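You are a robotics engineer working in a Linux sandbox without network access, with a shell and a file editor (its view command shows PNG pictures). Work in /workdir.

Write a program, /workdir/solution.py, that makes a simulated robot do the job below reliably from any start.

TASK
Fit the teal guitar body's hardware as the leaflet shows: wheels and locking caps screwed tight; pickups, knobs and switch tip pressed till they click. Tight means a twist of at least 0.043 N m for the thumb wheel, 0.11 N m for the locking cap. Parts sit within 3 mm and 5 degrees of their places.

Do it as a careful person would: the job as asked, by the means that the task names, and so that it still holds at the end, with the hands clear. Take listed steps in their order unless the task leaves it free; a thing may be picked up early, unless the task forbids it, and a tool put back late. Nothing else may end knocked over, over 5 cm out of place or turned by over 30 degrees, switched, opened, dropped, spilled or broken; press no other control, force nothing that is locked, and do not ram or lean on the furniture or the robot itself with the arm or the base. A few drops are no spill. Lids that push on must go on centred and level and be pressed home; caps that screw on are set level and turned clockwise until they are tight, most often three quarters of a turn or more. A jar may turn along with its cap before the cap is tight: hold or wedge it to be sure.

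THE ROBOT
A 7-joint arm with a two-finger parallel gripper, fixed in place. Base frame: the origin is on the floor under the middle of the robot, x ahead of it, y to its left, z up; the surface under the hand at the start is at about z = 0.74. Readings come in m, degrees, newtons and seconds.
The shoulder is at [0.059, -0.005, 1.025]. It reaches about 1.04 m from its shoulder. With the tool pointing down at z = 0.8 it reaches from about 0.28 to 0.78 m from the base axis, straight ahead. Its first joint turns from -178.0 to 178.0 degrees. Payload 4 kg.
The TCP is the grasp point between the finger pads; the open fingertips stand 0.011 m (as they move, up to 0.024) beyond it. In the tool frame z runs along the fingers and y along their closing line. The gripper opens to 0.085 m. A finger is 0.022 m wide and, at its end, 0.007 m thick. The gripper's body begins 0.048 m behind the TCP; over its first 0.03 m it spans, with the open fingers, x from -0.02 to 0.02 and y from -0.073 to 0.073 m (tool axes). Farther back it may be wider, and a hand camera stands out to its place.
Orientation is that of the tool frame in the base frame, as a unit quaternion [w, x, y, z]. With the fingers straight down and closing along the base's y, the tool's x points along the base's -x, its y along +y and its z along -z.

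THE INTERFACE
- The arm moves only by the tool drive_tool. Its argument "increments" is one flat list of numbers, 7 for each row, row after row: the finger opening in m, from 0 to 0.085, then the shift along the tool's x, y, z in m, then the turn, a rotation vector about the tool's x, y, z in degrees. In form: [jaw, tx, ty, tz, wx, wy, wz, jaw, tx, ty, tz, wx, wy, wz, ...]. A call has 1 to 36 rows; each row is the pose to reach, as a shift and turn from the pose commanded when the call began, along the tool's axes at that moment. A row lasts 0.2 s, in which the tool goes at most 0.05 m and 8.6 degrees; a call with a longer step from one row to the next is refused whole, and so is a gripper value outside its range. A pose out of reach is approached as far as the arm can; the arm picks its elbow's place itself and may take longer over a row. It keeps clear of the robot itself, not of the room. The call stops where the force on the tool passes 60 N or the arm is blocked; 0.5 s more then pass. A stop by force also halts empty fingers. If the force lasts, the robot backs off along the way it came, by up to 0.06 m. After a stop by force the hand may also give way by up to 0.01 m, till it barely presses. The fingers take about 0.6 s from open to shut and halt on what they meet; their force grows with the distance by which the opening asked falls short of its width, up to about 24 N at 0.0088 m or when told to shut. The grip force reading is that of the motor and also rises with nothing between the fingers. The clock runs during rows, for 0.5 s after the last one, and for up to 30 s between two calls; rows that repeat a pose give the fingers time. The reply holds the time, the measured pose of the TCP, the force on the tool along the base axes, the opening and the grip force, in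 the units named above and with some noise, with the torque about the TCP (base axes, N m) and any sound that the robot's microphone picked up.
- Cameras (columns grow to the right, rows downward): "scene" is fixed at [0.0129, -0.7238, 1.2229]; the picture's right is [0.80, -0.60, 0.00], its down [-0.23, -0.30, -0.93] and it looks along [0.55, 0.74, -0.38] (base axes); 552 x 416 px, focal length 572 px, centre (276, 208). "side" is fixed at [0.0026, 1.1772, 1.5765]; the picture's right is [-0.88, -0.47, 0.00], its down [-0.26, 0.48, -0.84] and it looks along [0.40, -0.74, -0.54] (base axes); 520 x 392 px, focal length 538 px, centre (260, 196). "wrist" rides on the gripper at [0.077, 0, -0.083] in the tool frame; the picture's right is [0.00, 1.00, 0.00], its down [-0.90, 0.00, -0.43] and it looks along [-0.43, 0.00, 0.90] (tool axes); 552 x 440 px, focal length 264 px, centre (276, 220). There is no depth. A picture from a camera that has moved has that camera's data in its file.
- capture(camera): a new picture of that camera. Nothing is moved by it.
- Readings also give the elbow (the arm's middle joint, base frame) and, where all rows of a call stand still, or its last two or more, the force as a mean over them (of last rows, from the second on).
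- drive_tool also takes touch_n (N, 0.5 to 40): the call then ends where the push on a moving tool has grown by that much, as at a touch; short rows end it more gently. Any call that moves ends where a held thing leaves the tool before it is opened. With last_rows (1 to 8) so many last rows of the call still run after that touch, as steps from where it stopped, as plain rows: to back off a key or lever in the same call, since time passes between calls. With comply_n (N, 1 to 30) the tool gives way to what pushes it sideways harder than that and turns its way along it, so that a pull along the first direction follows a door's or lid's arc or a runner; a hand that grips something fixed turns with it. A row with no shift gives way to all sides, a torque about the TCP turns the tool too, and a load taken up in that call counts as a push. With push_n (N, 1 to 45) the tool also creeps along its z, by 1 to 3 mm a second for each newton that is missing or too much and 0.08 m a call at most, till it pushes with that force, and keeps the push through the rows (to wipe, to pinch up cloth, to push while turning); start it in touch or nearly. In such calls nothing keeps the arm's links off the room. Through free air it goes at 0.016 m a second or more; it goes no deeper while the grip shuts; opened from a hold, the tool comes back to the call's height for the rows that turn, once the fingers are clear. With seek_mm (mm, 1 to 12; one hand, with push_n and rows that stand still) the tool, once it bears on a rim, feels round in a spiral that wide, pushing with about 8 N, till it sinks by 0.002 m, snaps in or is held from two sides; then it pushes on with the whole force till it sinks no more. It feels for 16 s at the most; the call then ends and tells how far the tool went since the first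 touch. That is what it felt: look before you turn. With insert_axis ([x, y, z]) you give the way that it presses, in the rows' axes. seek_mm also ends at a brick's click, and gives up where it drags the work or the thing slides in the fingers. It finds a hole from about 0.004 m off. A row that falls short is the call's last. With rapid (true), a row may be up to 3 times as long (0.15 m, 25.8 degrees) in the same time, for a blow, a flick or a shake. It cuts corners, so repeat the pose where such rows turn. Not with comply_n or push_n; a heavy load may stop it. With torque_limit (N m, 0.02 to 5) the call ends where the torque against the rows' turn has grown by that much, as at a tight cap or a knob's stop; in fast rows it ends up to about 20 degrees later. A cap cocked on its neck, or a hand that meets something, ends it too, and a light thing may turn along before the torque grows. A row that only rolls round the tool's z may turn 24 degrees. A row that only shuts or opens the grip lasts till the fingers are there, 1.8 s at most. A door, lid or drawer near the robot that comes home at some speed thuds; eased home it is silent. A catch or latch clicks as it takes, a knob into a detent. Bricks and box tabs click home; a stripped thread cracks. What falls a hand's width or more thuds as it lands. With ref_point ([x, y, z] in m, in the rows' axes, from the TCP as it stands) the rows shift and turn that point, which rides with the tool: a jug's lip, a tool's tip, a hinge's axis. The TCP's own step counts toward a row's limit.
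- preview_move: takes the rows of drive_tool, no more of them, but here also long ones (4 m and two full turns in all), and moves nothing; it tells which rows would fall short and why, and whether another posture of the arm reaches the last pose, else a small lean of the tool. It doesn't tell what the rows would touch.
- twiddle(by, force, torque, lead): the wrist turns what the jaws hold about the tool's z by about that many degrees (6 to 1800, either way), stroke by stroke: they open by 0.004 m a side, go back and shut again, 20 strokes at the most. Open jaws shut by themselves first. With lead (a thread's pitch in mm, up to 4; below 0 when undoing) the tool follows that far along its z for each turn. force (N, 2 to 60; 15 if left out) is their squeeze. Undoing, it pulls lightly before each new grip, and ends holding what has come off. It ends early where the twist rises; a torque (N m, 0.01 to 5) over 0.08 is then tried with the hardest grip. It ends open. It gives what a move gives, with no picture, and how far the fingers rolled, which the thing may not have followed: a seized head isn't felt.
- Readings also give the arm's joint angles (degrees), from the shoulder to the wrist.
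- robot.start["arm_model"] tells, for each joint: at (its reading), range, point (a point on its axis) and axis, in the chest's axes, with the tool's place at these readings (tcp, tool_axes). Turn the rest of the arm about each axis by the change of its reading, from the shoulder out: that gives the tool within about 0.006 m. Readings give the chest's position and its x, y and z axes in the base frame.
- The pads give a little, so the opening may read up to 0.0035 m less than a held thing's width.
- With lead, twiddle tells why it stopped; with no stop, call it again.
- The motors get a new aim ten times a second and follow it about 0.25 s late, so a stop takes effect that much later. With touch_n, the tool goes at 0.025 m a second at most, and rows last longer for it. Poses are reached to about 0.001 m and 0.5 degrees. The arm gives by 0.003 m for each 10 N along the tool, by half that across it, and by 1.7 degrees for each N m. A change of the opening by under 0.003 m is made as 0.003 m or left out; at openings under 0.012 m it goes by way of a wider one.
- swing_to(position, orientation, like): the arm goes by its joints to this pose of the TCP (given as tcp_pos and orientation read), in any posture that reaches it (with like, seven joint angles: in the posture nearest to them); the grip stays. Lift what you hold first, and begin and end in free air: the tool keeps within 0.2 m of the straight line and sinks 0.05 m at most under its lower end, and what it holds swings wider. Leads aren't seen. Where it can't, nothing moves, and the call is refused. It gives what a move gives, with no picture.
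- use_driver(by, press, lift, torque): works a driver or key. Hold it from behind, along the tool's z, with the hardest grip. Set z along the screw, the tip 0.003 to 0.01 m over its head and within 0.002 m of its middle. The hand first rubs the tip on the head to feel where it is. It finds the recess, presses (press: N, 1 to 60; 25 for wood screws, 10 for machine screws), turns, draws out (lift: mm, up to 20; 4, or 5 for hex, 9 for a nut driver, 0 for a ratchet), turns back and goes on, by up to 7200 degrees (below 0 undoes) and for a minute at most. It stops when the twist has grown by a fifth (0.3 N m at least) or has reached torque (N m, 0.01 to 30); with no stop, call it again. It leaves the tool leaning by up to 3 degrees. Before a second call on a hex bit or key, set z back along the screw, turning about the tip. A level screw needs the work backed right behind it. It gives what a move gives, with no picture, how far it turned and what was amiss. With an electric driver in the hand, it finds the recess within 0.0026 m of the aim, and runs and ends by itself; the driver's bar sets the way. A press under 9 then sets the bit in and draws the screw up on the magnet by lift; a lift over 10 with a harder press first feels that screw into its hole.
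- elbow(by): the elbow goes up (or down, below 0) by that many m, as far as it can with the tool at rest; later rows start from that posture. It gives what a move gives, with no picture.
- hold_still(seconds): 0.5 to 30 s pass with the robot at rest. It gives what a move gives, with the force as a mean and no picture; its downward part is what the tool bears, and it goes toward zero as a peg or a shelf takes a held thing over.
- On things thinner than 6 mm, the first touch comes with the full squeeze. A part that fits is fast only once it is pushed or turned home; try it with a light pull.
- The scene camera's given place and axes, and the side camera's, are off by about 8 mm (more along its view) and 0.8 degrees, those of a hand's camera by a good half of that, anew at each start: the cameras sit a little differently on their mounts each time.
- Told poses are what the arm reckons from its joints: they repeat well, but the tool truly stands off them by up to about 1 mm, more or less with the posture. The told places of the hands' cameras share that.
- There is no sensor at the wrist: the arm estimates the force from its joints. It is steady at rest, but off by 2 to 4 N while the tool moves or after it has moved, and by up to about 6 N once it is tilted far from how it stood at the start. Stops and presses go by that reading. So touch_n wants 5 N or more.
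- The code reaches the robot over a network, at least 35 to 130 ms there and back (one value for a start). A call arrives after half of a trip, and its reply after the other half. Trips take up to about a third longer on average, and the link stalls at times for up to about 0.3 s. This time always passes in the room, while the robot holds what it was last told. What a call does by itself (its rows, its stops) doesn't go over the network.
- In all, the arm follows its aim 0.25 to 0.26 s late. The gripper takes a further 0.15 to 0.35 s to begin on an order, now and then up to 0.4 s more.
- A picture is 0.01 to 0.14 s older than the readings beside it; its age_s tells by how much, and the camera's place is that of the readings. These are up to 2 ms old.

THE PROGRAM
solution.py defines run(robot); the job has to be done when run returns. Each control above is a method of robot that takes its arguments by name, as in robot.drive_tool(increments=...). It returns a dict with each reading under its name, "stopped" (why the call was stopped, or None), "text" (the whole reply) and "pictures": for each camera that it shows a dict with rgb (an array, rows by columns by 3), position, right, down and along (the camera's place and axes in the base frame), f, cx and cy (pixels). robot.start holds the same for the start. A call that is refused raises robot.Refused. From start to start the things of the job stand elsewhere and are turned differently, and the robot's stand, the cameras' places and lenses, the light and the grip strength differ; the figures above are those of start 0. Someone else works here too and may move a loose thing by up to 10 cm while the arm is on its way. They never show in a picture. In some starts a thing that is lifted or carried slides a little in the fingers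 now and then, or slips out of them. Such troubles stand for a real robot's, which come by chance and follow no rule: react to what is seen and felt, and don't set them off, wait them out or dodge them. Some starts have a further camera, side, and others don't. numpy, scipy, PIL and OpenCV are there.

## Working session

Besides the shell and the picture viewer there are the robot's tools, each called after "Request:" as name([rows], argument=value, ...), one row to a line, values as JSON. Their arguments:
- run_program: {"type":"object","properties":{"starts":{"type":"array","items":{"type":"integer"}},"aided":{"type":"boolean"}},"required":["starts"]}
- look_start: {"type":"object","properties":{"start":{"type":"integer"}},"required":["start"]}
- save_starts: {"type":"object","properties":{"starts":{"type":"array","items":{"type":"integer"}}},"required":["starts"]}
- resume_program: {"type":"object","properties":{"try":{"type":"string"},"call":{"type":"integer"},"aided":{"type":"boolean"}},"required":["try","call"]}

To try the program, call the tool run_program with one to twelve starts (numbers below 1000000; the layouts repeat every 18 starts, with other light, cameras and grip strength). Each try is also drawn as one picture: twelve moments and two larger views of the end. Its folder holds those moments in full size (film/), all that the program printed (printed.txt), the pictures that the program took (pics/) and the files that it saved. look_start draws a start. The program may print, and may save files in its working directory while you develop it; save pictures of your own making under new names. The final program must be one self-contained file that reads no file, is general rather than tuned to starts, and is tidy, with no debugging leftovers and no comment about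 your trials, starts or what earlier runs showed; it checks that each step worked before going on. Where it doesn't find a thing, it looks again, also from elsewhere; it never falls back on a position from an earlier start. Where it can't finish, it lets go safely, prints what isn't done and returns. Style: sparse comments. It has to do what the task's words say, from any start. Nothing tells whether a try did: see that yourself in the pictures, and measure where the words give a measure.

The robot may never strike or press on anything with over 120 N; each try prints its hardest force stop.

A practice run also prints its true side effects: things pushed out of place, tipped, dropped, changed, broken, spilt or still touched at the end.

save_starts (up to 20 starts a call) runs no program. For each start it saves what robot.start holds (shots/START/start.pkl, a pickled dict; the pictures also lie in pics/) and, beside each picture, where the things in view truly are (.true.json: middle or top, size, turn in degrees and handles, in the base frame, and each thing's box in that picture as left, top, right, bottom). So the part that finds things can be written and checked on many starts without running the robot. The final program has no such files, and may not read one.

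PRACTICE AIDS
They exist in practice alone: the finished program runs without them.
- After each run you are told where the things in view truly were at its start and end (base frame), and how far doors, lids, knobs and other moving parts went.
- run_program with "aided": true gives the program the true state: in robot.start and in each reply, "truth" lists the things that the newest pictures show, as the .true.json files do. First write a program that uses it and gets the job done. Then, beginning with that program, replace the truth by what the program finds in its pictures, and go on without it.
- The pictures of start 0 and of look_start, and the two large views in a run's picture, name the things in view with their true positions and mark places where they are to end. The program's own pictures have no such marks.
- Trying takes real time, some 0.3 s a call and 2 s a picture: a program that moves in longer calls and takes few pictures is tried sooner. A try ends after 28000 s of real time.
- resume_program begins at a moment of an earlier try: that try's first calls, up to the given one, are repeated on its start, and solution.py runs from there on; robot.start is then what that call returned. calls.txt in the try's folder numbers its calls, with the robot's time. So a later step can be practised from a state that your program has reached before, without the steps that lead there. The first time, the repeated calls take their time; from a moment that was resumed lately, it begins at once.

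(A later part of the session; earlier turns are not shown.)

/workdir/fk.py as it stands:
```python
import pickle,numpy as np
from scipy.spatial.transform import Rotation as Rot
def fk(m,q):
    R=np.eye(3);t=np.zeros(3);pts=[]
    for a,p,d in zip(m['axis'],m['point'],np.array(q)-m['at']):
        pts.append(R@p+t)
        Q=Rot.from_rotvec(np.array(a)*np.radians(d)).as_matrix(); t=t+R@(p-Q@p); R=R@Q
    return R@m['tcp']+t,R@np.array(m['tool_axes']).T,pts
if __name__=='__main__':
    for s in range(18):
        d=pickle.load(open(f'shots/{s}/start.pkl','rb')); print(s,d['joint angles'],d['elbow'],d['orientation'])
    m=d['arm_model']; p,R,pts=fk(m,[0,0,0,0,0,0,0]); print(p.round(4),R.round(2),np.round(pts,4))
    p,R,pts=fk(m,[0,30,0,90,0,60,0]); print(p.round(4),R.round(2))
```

```bash
cd /workdir; cat runs/004_start5/printed.txt
```

```text
time: 7.9
tcp_pos: [0.45, -0.0006, 1.0504]
orientation: [-0.001, 1.0, 0.001, -0.001]
wrist_force: [0.3, -0.9, -1.4]
moment: [0.25, 0.09, 0.08]
grip_width: 0.0851
grip_force: 0.1
joint angles: [-8.5, 12.2, -10.2, 92.2, 2.1, 75.9, -1.8]
elbow: [0.1461, -0.018, 1.4359]
chest position: [-0.0, 0.0002, 1.0248]
chest axes: [[1.0, 0.0, 0.0], [0.0, 1.0, 0.0], [0.0, 0.0, 1.0]]
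go 10.4 [ 0.5 -0.3 -0.6] [0.0, 1.0, 0.0, 0.002] [0.6, 0.1, -0.5] [0.15, 0.12, -0.09] 0.0851 0.0 [17.5, 32.3, -10.5, 91.7, 6.8, 56.4, -30.2] None
hold 11.6 [ 0.5 -0.3 -0.5] [0.0, 1.0, 0.0, 0.002] [0.7, 0.2, -0.4] [0.15, 0.1, -0.11] 0.0851 0.0 [17.5, 32.3, -10.5, 91.7, 6.8, 56.4, -30.2] None
hold 12.7 [ 0.5 -0.3 -0.5] [0.0, 1.0, 0.0, 0.002] [0.7, 0.2, -0.4] [0.13, 0.13, -0.09] 0.0851 0.1 [17.5, 32.3, -10.5, 91.7, 6.8, 56.4, -30.2] None
again 13.6 [0.4 0.2 0.3] [0.004, 1.0, 0.0, 0.0] [0.6, -0.2, -0.1] [0.04, 0.11, -0.08] 0.0851 0.0 [17.8, 32.4, -10.4, 91.2, 7.0, 57.2, -30.4] None
again 15.1 [ 0.   0.8 -0.9] [-0.002, 1.0, 0.0, -0.001] [0.8, -0.6, -0.1] [0.24, 0.17, 0.02] 0.0851 0.2 [17.3, 32.4, -10.7, 91.5, 6.4, 56.6, -29.9] None
again 15.9 [ 0.  -0.8  0.1] [-0.002, 1.0, 0.0, -0.001] [1.0, -0.8, -0.4] [0.31, 0.22, 0.0] 0.0851 0.1 [17.1, 32.3, -10.7, 91.5, 6.4, 56.7, -29.7] None
small0.0003 16.7 [-0.1  1.1  0.2] [0.0, 1.0, 0.0, 0.003] [0.6, -0.9, 0.2] [0.29, 0.08, 0.09] 0.0851 0.0 [17.7, 32.2, -10.5, 91.7, 6.8, 56.5, -30.3] None
small0.0006 17.5 [0.9 0.6 0.6] [0.001, 1.0, 0.0, -0.003] [1.0, -0.1, 0.5] [0.07, 0.14, 0.19] 0.0851 0.0 [17.5, 32.6, -10.5, 90.9, 6.6, 57.4, -30.0] None
small0.0009 18.3 [0.6 0.7 1.9] [-0.001, 1.0, 0.0, 0.002] [0.6, -0.1, -0.3] [0.05, 0.14, 0.06] 0.0851 0.1 [17.5, 32.2, -10.5, 91.4, 6.7, 56.9, -30.2] None
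small0.0003 19.1 [0.5 0.1 0. ] [-0.001, 1.0, 0.0, 0.001] [0.7, -0.7, -0.2] [0.07, 0.19, -0.04] 0.0851 0.1 [17.5, 32.3, -10.5, 91.5, 6.7, 56.6, -30.1] None
go 21.7 [-0.7 -0.3  0.8] [-0.002, 0.818, 0.576, 0.0] [0.2, -1.4, -0.4] [0.18, 0.17, -0.01] 0.0851 0.0 [-33.5, 45.9, -26.3, 69.2, 19.7, 69.4, 77.6] None
hold 22.8 [-1.  -0.1  1. ] [0.0, 0.819, 0.573, -0.001] [-0.2, -1.7, -0.1] [0.16, 0.14, 0.03] 0.0851 0.0 [-33.3, 45.7, -26.1, 69.5, 19.8, 69.2, 77.1] None
hold 23.9 [-1.  -0.1  0.9] [0.0, 0.819, 0.573, -0.001] [-0.2, -1.7, -0.1] [0.17, 0.12, 0.04] 0.0851 0.0 [-33.3, 45.7, -26.1, 69.5, 19.8, 69.2, 77.1] None
again 24.7 [ 0.6  0.2 -0.2] [0.0, 0.819, 0.573, -0.001] [0.0, -1.4, -0.5] [0.22, 0.18, 0.02] 0.0851 0.0 [-33.2, 45.9, -26.1, 69.2, 19.8, 69.2, 77.1] None
again 25.5 [-0.5 -0.9 -0.3] [0.0, 0.819, 0.573, -0.001] [0.0, -1.3, -0.6] [0.2, 0.18, 0.04] 0.0851 0.1 [-33.3, 45.9, -26.1, 69.4, 19.8, 69.1, 77.2] None
again 26.4 [-0.3  1.  -0.1] [0.0, 0.819, 0.573, -0.001] [-0.7, -1.2, -1.0] [0.1, -0.02, 0.05] 0.0851 0.1 [-33.2, 45.8, -26.1, 69.5, 19.8, 69.1, 77.0] None
small0.0003 27.2 [0.6 0.4 0.6] [0.0, 0.819, 0.573, -0.001] [-0.1, -1.2, -0.9] [0.18, 0.06, 0.12] 0.0851 0.1 [-33.2, 45.9, -26.1, 69.2, 19.8, 69.3, 77.1] None
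small0.0006 28.0 [0.5 0.3 0.4] [-0.001, 0.819, 0.574, 0.003] [0.4, -1.6, -0.5] [0.27, 0.14, 0.08] 0.0851 0.0 [-33.6, 45.8, -26.3, 69.4, 19.5, 68.9, 77.4] None
small0.0009 28.8 [1.5 0.2 1.7] [0.0, 0.819, 0.574, -0.001] [0.4, -1.2, -0.3] [0.22, 0.06, 0.13] 0.0851 0.1 [-33.1, 45.9, -26.1, 68.8, 19.8, 69.5, 77.1] None
small0.0003 29.6 [-0.5  0.2 -0.5] [0.0, 0.819, 0.574, -0.001] [0.6, -2.1, -0.2] [0.34, 0.1, 0.09] 0.0851 0.1 [-33.2, 45.9, -26.0, 69.4, 19.8, 69.1, 77.1] None
go 33.8 [ 0.9  0.4 -0.5] [-0.001, 0.818, -0.576, 0.004] [-0.2, -0.9, 0.1] [0.26, -0.01, 0.07] 0.0851 0.0 [7.0, 17.1, 8.6, 131.5, -4.5, 31.3, -65.3] None
hold 34.9 [ 1.   0.4 -0.5] [0.0, 0.819, -0.574, 0.003] [0.1, -1.4, -0.3] [0.31, 0.03, 0.06] 0.0851 0.0 [7.0, 17.1, 8.5, 131.4, -4.5, 31.4, -65.1] None
hold 36.0 [ 1.   0.4 -0.5] [0.0, 0.819, -0.574, 0.003] [0.0, -1.4, -0.3] [0.32, 0.03, 0.07] 0.0851 0.2 [7.0, 17.1, 8.5, 131.4, -4.5, 31.4, -65.1] None
again 36.8 [-0.4  0.1 -0.6] [-0.001, 0.819, -0.574, -0.002] [0.1, -0.9, -0.4] [0.23, 0.06, 0.12] 0.0851 0.2 [6.4, 17.2, 8.3, 131.3, -4.9, 31.9, -64.4] None
again 37.6 [-0.1  0.2  0.7] [-0.001, 0.819, -0.574, -0.002] [-0.3, -1.0, -0.5] [0.14, -0.05, 0.06] 0.0851 0.1 [6.4, 17.0, 8.3, 131.2, -4.8, 32.1, -64.4] None
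again 38.4 [-0.3  0.1 -0.6] [0.0, 0.819, -0.574, 0.003] [-0.4, -0.9, -0.7] [0.05, -0.03, 0.11] 0.0851 0.0 [6.9, 17.0, 8.5, 131.6, -4.5, 31.3, -65.1] None
small0.0003 39.2 [1.2 0.3 0.9] [0.003, 0.821, -0.571, 0.0] [0.3, -0.7, -0.3] [0.1, 0.03, 0.12] 0.0851 0.1 [7.0, 17.2, 8.6, 130.8, -4.2, 32.5, -64.9] None
small0.0006 40.0 [ 0.3  0.9 -0.2] [-0.003, 0.818, -0.576, 0.001] [0.0, -0.8, -0.9] [0.17, -0.08, 0.0] 0.0851 0.1 [6.5, 17.0, 8.3, 131.4, -5.0, 31.5, -64.6] None
small0.0009 40.8 [0.6 1.  0.9] [0.002, 0.82, -0.572, 0.001] [0.0, -0.9, -0.7] [0.2, -0.07, -0.02] 0.0851 0.1 [7.2, 17.0, 8.6, 131.1, -4.3, 32.1, -65.1] None
small0.0003 41.6 [ 0.5 -0.2  0.9] [0.002, 0.818, -0.576, -0.003] [-0.1, -0.7, -1.0] [0.17, -0.02, 0.08] 0.0851 0.0 [6.5, 17.2, 8.5, 130.7, -4.8, 32.8, -64.6] None
jaw0.085 49.3 [0.3996, -0.5001, 0.7756] [0.0, 0.906, -0.423, -0.002] [0.9, -0.9, -0.3] [0.19, 0.11, 0.04] 0.0851 0.1 [-48.5, 55.9, 15.2, 69.5, -14.9, 56.7, 15.6] None
touch 53.0 [0.4001, -0.4998, 0.7508] [-0.001, 0.906, -0.423, -0.002] [0.0, -1.4, 0.8] [0.26, 0.07, 0.05] 0.0851 0.6 [-48.7, 57.9, 14.7, 70.0, -15.3, 54.1, 15.9] stopped in row 16: the force on the tool changed by as much as was asked; the commanded pose now lies on the row's line, as far along as the tool got
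hold 54.1 [0.4002, -0.4999, 0.7509] [-0.001, 0.906, -0.423, -0.002] [0.0, -1.4, 0.5] [0.23, 0.06, 0.03] 0.0851 0.2 [-48.7, 57.9, 14.7, 70.0, -15.3, 54.1, 15.8] None
jaw0.06 57.4 [0.3996, -0.5006, 0.7756] [0.0, 0.906, -0.423, -0.002] [0.8, -1.7, -0.8] [0.31, 0.13, -0.01] 0.0604 0.0 [-48.6, 55.8, 15.1, 69.4, -14.8, 56.7, 15.5] None
touch 60.2 [0.3998, -0.5006, 0.7588] [-0.001, 0.906, -0.423, -0.002] [0.1, -1.7, 1.4] [0.38, 0.03, 0.16] 0.0604 0.6 [-48.8, 57.3, 14.7, 69.8, -15.1, 55.0, 15.8] stopped in row 11: the force on the tool changed by as much as was asked; the commanded pose now lies on the row's line, as far along as the tool got
hold 61.3 [0.3997, -0.5008, 0.7588] [-0.001, 0.906, -0.423, -0.002] [0.4, -1.8, 1.2] [0.37, 0.02, 0.15] 0.0604 0.5 [-48.8, 57.3, 14.8, 69.8, -15.1, 55.0, 15.8] None
jaw0.04 64.5 [0.4004, -0.5007, 0.7751] [0.0, 0.906, -0.423, -0.002] [0.8, -0.6, -0.7] [0.21, 0.3, 0.03] 0.0399 0.1 [-48.6, 55.9, 15.0, 69.4, -14.8, 56.7, 15.4] None
touch 67.1 [0.3998, -0.5008, 0.7622] [-0.001, 0.906, -0.423, -0.002] [0.3, -0.5, -0.6] [0.18, 0.1, 0.1] 0.0403 0.2 [-48.8, 57.0, 14.7, 69.7, -14.9, 55.3, 15.7] stopped in row 10: the force on the tool changed by as much as was asked; the commanded pose now lies on the row's line, as far along as the tool got
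hold 68.2 [0.3999, -0.5009, 0.7622] [0.0, 0.906, -0.423, -0.002] [0.5, -0.6, -0.9] [0.15, 0.11, 0.08] 0.0399 0.1 [-48.8, 57.0, 14.7, 69.7, -14.9, 55.3, 15.6] None
jaw0.025 71.1 [0.4001, -0.4999, 0.7749] [0.0, 0.906, -0.423, -0.002] [0.6, -1.3, -1.3] [0.33, 0.07, 0.0] 0.0251 0.1 [-48.6, 55.8, 14.9, 69.6, -14.7, 56.5, 15.4] None
touch 73.4 [0.3998, -0.4999, 0.7639] [-0.001, 0.906, -0.423, -0.002] [-0.1, -0.9, -1.3] [0.19, -0.05, 0.12] 0.0251 0.0 [-48.8, 56.8, 14.7, 69.9, -14.9, 55.4, 15.6] stopped in row 9: the force on the tool changed by as much as was asked; the commanded pose now lies on the row's line, as far along as the tool got
hold 74.5 [0.4003, -0.4993, 0.764] [0.0, 0.906, -0.423, -0.002] [0.0, -1.2, -1.8] [0.18, -0.08, 0.1] 0.0251 0.0 [-48.6, 56.7, 14.7, 69.9, -14.9, 55.3, 15.5] None
jaw0.012 77.4 [0.3997, -0.4999, 0.7752] [0.0, 0.906, -0.423, -0.002] [0.5, -1.7, -2.0] [0.38, 0.06, 0.02] 0.0119 0.0 [-48.7, 55.8, 14.9, 69.5, -14.6, 56.6, 15.4] None
touch 79.7 [0.3999, -0.5007, 0.7643] [-0.001, 0.906, -0.423, -0.002] [0.5, -0.6, 0.1] [0.12, 0.09, 0.01] 0.0119 0.0 [-48.8, 56.8, 14.7, 69.6, -14.8, 55.5, 15.5] stopped in row 8: the force on the tool changed by as much as was asked; the commanded pose now lies on the row's line, as far along as the tool got
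hold 80.8 [0.3999, -0.5008, 0.7643] [0.0, 0.906, -0.423, -0.002] [0.4, -0.6, 0.1] [0.14, 0.09, 0.02] 0.0119 0.1 [-48.8, 56.8, 14.7, 69.6, -14.8, 55.5, 15.5] None
jaw0.0 84.0 [0.4, -0.5001, 0.7754] [0.0, 0.906, -0.423, -0.002] [0.0, -0.1, -0.1] [-0.02, 0.1, -0.06] 0.0 21.6 [-48.7, 55.8, 14.8, 69.5, -14.6, 56.6, 15.3] None
touch 86.4 [0.4, -0.5006, 0.764] [0.0, 0.906, -0.423, -0.002] [0.4, -0.4, 0.2] [0.1, 0.09, -0.01] 0.0 22.1 [-48.8, 56.8, 14.6, 69.6, -14.7, 55.5, 15.5] stopped in row 9: the force on the tool changed by as much as was asked; the commanded pose now lies on the row's line, as far along as the tool got
hold 87.5 [0.4001, -0.5007, 0.764] [0.0, 0.906, -0.423, -0.002] [0.4, -0.6, -0.1] [0.11, 0.06, -0.01] 0.0 21.7 [-48.8, 56.8, 14.6, 69.6, -14.7, 55.5, 15.5] None
time: 88.3
tcp_pos: [0.3997, -0.4997, 0.775]
orientation: [0.0, 0.906, -0.423, -0.002]
wrist_force: [0.8, -0.7, -0.6]
moment: [0.16, 0.08, 0.0]
grip_width: 0.0
grip_force: 21.4
joint angles: [-48.7, 55.8, 14.7, 69.7, -14.5, 56.5, 15.4]
elbow: [0.286, -0.2659, 1.2601]
joints allow a turn about the tool's z of: [220.0, -200.0]
chest position: [-0.0, 0.0002, 1.0248]
chest axes: [[1.0, 0.0, 0.0], [0.0, 1.0, 0.0], [0.0, 0.0, 1.0]]
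{'stopped': None, 'text': 'would fall short: row 1 (row 1: joint 4 at its end (1 is at the shoulder); short by 0.371 m and 0.0 degrees; no clear posture reaches the last pose from here)', 'would fall short': 'row 1 (row 1: joint 4 at its end (1 is at the shoulder); short by 0.371 m and 0.0 degrees; no clear posture reaches the last pose from here)', 'pictures': {}}
{'stopped': None, 'text': 'every row is in reach', 'every row is in reach': '', 'pictures': {}}
{'stopped': None, 'text': 'every row is in reach', 'every row is in reach': '', 'pictures': {}}
```

```bash
cd /workdir; mkdir -p src; python3 - <<'E'
import numpy as np
from scipy.interpolate import CubicSpline
C=np.load('outline.npy')
# open curve from the pocket's far lip round the tail to its near lip
C=np.vstack([C[287:],C[:255]])
s=np.r_[0,np.cumsum(np.linalg.norm(np.diff(C,axis=0),axis=1))]
idx=[0,len(C)//4,len(C)//2,3*len(C)//4,len(C)-1]
from scipy.ndimage import gaussian_filter1d as gf
Cs=gf(C,1.0,axis=0,mode='nearest'); Cs=2*Cs-gf(Cs,1.0,axis=0,mode='nearest'); Cs[:2]=C[:2];Cs[-2:]=C[-2:]
from scipy.spatial import cKDTree
while True:
    K=Cs[idx]; t=np.r_[0,np.cumsum(np.linalg.norm(np.diff(K,axis=0),axis=1))]
    D=CubicSpline(t,K)(np.linspace(0,t[-1],30000)); e=cKDTree(D).query(Cs)[0]
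    if e.max()<.00025: break
    idx=sorted(set(idx+[int(e.argmax())]))
print(len(idx),e.mean())
import textwrap
print('\n'.join('    '+l for l in textwrap.wrap(', '.join(f'({x*1e3:.1f},_{y*1e3:.1f})' for x,y in K),94)).replace('_',' '))
E
```

```text
62 6.947086376410291e-05
    (201.9, 34.2), (205.2, 52.2), (208.0, 67.0), (207.5, 79.0), (203.3, 96.7), (195.1, 107.8),
    (177.4, 117.9), (141.5, 125.5), (114.6, 121.6), (102.7, 118.4), (78.7, 111.4), (48.6, 101.9),
    (27.2, 104.7), (6.2, 114.1), (-11.8, 122.4), (-35.9, 133.7), (-77.7, 150.2), (-98.1, 151.9),
    (-109.3, 150.6), (-141.8, 141.7), (-156.3, 132.7), (-165.0, 125.8), (-176.4, 111.2),
    (-185.1, 96.4), (-191.2, 81.3), (-201.6, 42.9), (-203.2, 10.0), (-203.3, -2.0),
    (-200.6, -37.9), (-198.1, -55.8), (-191.0, -79.6), (-181.0, -103.4), (-169.9, -121.4),
    (-161.7, -129.6), (-155.7, -133.7), (-147.0, -139.3), (-132.0, -146.0), (-117.2, -151.0),
    (-93.4, -155.6), (-75.6, -155.3), (-45.7, -148.1), (-27.8, -141.3), (-6.6, -129.1),
    (26.4, -107.9), (41.4, -104.5), (50.5, -104.7), (62.6, -105.4), (86.7, -110.6),
    (113.6, -119.2), (143.4, -119.0), (164.5, -113.2), (175.3, -104.2), (177.0, -101.3),
    (176.5, -92.0), (169.9, -83.7), (155.0, -72.0), (146.7, -60.2), (144.2, -50.8),
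    (146.6, -44.9), (155.3, -39.5), (173.5, -37.1), (182.5, -37.8)
```

```bash
cd /workdir; cat > src/a_core.py <<'E'
"""Fits the guitar's hardware in the leaflet's order, seeing with the wrist camera.

Lengths are in metres unless they are multiplied by MM; angles are in degrees.
"""
import cv2
import numpy as np
from numpy.linalg import norm
from scipy import ndimage
from scipy.interpolate import CubicSpline
from scipy.spatial.transform import Rotation

MM = 0.001
UP = np.array([0.0, 0.0, 1.0])
TABLE = 0.74
CRUISE = 0.87
SHOULDER = np.array([0.06, 0.0, 1.025])
UPPER_ARM, FOREARM, HAND = 0.4208, 0.3143, 0.3095
CAMERA = np.array([0.077, 0.0, -0.083])


class Trouble(Exception):
    """A step did not work."""


# ---------------------------------------------------------------- geometry

def unit(v):
    return v / np.maximum(norm(v, axis=-1, keepdims=True), 1e-12)


def turn(axis, angle):
    return Rotation.from_rotvec(np.asarray(axis, float) * np.radians(angle)).as_matrix()


def spin(vector):
    return cv2.Rodrigues(np.asarray(vector, float))[0]


def rotvec(R):
    return Rotation.from_matrix(R).as_rotvec()


def angle_between(a, b):
    return float(np.degrees(np.arccos(np.clip(unit(a) @ unit(b), -1, 1))))


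def wrap(angle, period=360):
    return (angle + period / 2) % period - period / 2


def heading(v):
    return float(np.degrees(np.arctan2(v[1], v[0])))


def bearing(angle):
    return np.array([np.cos(np.radians(angle)), np.sin(np.radians(angle)), 0.0])


def azimuth(p):
    return heading(np.asarray(p)[:2] - SHOULDER[:2])


def tool_axes(yaw, tilt=0.0):
    """Fingers down with the camera towards yaw; a tilt swings the fingers that way."""
    return turn(UP, yaw) @ turn([0, -1, 0], tilt) @ np.diag([1.0, -1.0, -1.0])


def tip_length(jaw):
    """How far the fingertips stand beyond the TCP at an opening."""
    return float(np.interp(jaw, [0, 0.012, 0.025, 0.04, 0.06, 0.085],
                           [0.024, 0.0243, 0.0239, 0.0222, 0.0186, 0.011]))


def posture(p, R):
    """Joint angles for a pose with the elbow up, or None if it is out of easy reach."""
    wrist = p - HAND * R[:, 2] - SHOULDER
    d = norm(wrist)
    if not 0.29 < d < 0.722 or wrist[0] < 0.1:
        return None
    j1 = heading(wrist)
    j4 = np.degrees(np.arccos((d * d - UPPER_ARM ** 2 - FOREARM ** 2) / (2 * UPPER_ARM * FOREARM)))
    j2 = angle_between(wrist, UP) - np.degrees(np.arcsin(FOREARM * np.sin(np.radians(j4)) / d))
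    M = (turn(UP, j1) @ turn([0, 1, 0], j2 + j4)).T @ R @ np.diag([-1.0, -1.0, 1.0])
    j6 = np.degrees(np.arccos(np.clip(M[2, 2], -1, 1)))
    j5, j7 = -heading(M[:2, 2]), -heading([-M[2, 0], M[2, 1]])
    if not 14 < j6 < 112 or abs(j5) > 125 or abs(j7) > 150:
        return None
    return [j1, j2, 0.0, j4, j5, j6, j7]


# ---------------------------------------------------------------- the arm

class Arm:
    """Moves the tool to poses in the base frame and keeps the last readings."""

    def __init__(self, robot):
        self.robot = robot
        self.jaw = 0.085
        self.read(robot.start)

    def read(self, reply, aim=None):
        self.reply = reply
        w, x, y, z = reply["orientation"]
        self.p = np.array(reply["tcp_pos"], float)
        self.R = Rotation.from_quat([x, y, z, w]).as_matrix()
        self.width = reply["grip_width"]
        self.force = np.array(reply["wrist_force"], float)
        self.stopped = reply["stopped"]
        # Rows count from the commanded pose, which the readings only scatter around.
        if aim is None or self.stopped or norm(aim[0] - self.p) > 2.5 * MM:
            self.aim_p, self.aim_R = self.p, self.R
        else:
            self.aim_p = aim[0] + 0.2 * (self.p - aim[0])
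            self.aim_R = aim[1] @ spin(0.2 * rotvec(aim[1].T @ self.R))
        return reply

    def row(self, p, R, jaw):
        shift = self.aim_R.T @ (p - self.aim_p)
        return [float(v) for v in (jaw, *shift, *np.degrees(rotvec(self.aim_R.T @ R)))]

    def drive(self, poses, **options):
        for k in range(0, len(poses), 36):
            rows = [v for p, R in poses[k:k + 36] for v in self.row(p, R, self.jaw)]
            reply = self.robot.drive_tool(increments=rows, **options)
            self.read(reply, None if "push_n" in options else poses[k:k + 36][-1])
            if self.stopped:
                break
        return self.reply

    def path(self, goals, step=0.04, swing=8.0):
        poses, p0, R0 = [], self.aim_p, self.aim_R
        for p, R in goals:
            p = np.asarray(p, float)
            n = max(norm(p - p0) / step, np.degrees(norm(rotvec(R0.T @ R))) / swing, 1)
            poses += between(p0, R0, p, R, int(np.ceil(n)))
            p0, R0 = p, R
        return poses

    def move(self, p=None, R=None, jaw=None, step=0.04, **options):
        if jaw is not None:
            self.jaw = float(np.clip(jaw, 0, 0.085))
        goal = (self.aim_p if p is None else p, self.aim_R if R is None else R)
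        return self.drive(self.path([goal], step), **options)

    def grip(self, jaw):
        self.jaw = float(np.clip(jaw, 0, 0.085))
        return self.drive([(self.aim_p, self.aim_R)] * 3)

    def swing(self, p, R):
        x, y, z, w = Rotation.from_matrix(R).as_quat().tolist()
        self.read(self.robot.swing_to(position=[float(v) for v in p], orientation=[w, x, y, z],
                                      like=[float(v) for v in posture(p, R)]))

    def picture(self):
        return self.robot.capture(camera="wrist")["pictures"]["wrist"]


def between(p0, R0, p1, R1, n):
    """Poses from one to another; the turn about the vertical keeps the camera off the robot's side."""
    def split(p, R):
        lean = np.cross(-UP, R[:, 2])
        lean = unit(lean) * np.arctan2(norm(lean), -R[2, 2])
        return lean, azimuth(p) + wrap(heading((spin(-lean) @ R)[:, 0]) - azimuth(p))

    (lean0, yaw0), (lean1, yaw1) = split(p0, R0), split(p1, R1)
    if abs(wrap(yaw1 - yaw0)) < 30:
        yaw1 = yaw0 + wrap(yaw1 - yaw0)
    n = max(n, int(np.ceil((abs(yaw1 - yaw0) + np.degrees(norm(lean1 - lean0))) / 8.3)))
    return [(p0 + t * (p1 - p0), spin(lean0 + t * (lean1 - lean0)) @ tool_axes(yaw0 + t * (yaw1 - yaw0)))
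            for t in np.arange(1, n + 1) / n]


def camera_pose(eye, yaw, tilt):
    R = tool_axes(yaw, tilt)
    return np.asarray(eye, float) - R @ CAMERA, R
E
cat > build.py <<'E'
import sys
open('solution.py','w').write('\n\n'.join(open(f).read() for f in sys.argv[1:]))
E
cat > t_collect.py <<'E'
import pickle
def run(robot):
    arm=Arm(robot); pics=[]; T={}
    def note(d):
        for t in d.get('truth',[]): T[(t['name'],tuple(t['centre']))]=t
    note(robot.start)
    poses=[]
    for r,tilt,azs in ((0.38,10,(-55,-33,-11,11,33,55)),(0.62,22,(55,33,11,-11,-33,-55))):
        for az in azs: poses.append(camera_pose(SHOULDER+bearing(az)*r+UP*0.085,az,tilt))
    arm.swing(np.array([0.42,np.clip(arm.p[1],-.25,.25),1.06]),tool_axes(azimuth(arm.p)))
    for p,R in poses:
        arm.move(p,R); print(np.round(posture(p,R) or [0]),arm.reply['joint angles'],np.round((arm.p-p)*1e3,1),arm.stopped)
        d=robot.capture(camera='wrist'); note(d); pics.append(d['pictures']['wrist'])
    b=[t for t in T.values() if t['name']=='guitar body'][0]; c=np.array(b['centre']); cal=[]
    for yaw,tilt,z in ((-115,0,.96),(-40,0,.96),(40,0,.96),(115,0,.96),(90,30,.90),(-90,30,.90),(0,0,.86)):
        R=tool_axes(yaw+azimuth(c),tilt); p=np.array([c[0]-.02,c[1],z])
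        arm.move(p,R); print(np.round(posture(p,R) or [0]),arm.reply['joint angles'],np.round((arm.p-p)*1e3,1),arm.stopped)
        d=robot.capture(camera='wrist'); note(d); cal.append(d['pictures']['wrist'])
    pickle.dump(dict(survey=pics,cal=cal,truth=list(T.values()),start=robot.start['pictures']),open('data.pkl','wb'))
E
python3 build.py src/a_core.py t_collect.py; python3 - <<'E'
import sys; sys.path.insert(0,'/workdir')
from solution import *
from fk import fk
import pickle
m=pickle.load(open('/workdir/shots/5/start.pkl','rb'))['arm_model']
for q in ([0,30,0,90,0,60,0],[20,40,0,70,30,70,50],[-30,50,0,60,-50,80,-100]):
    p,R,_=fk(m,q); print(q,np.round(posture(p+[0,0,1.025],R),1))
E
```

```text
[0, 30, 0, 90, 0, 60, 0] [ 0.2 30.   0.  90.   0.  60.  -0.2]
[20, 40, 0, 70, 30, 70, 50] [20.1 40.   0.  70.1 30.  70.  49.8]
[-30, 50, 0, 60, -50, 80, -100] [ -29.9   50.     0.    59.9  -50.    79.9 -100.1]
```

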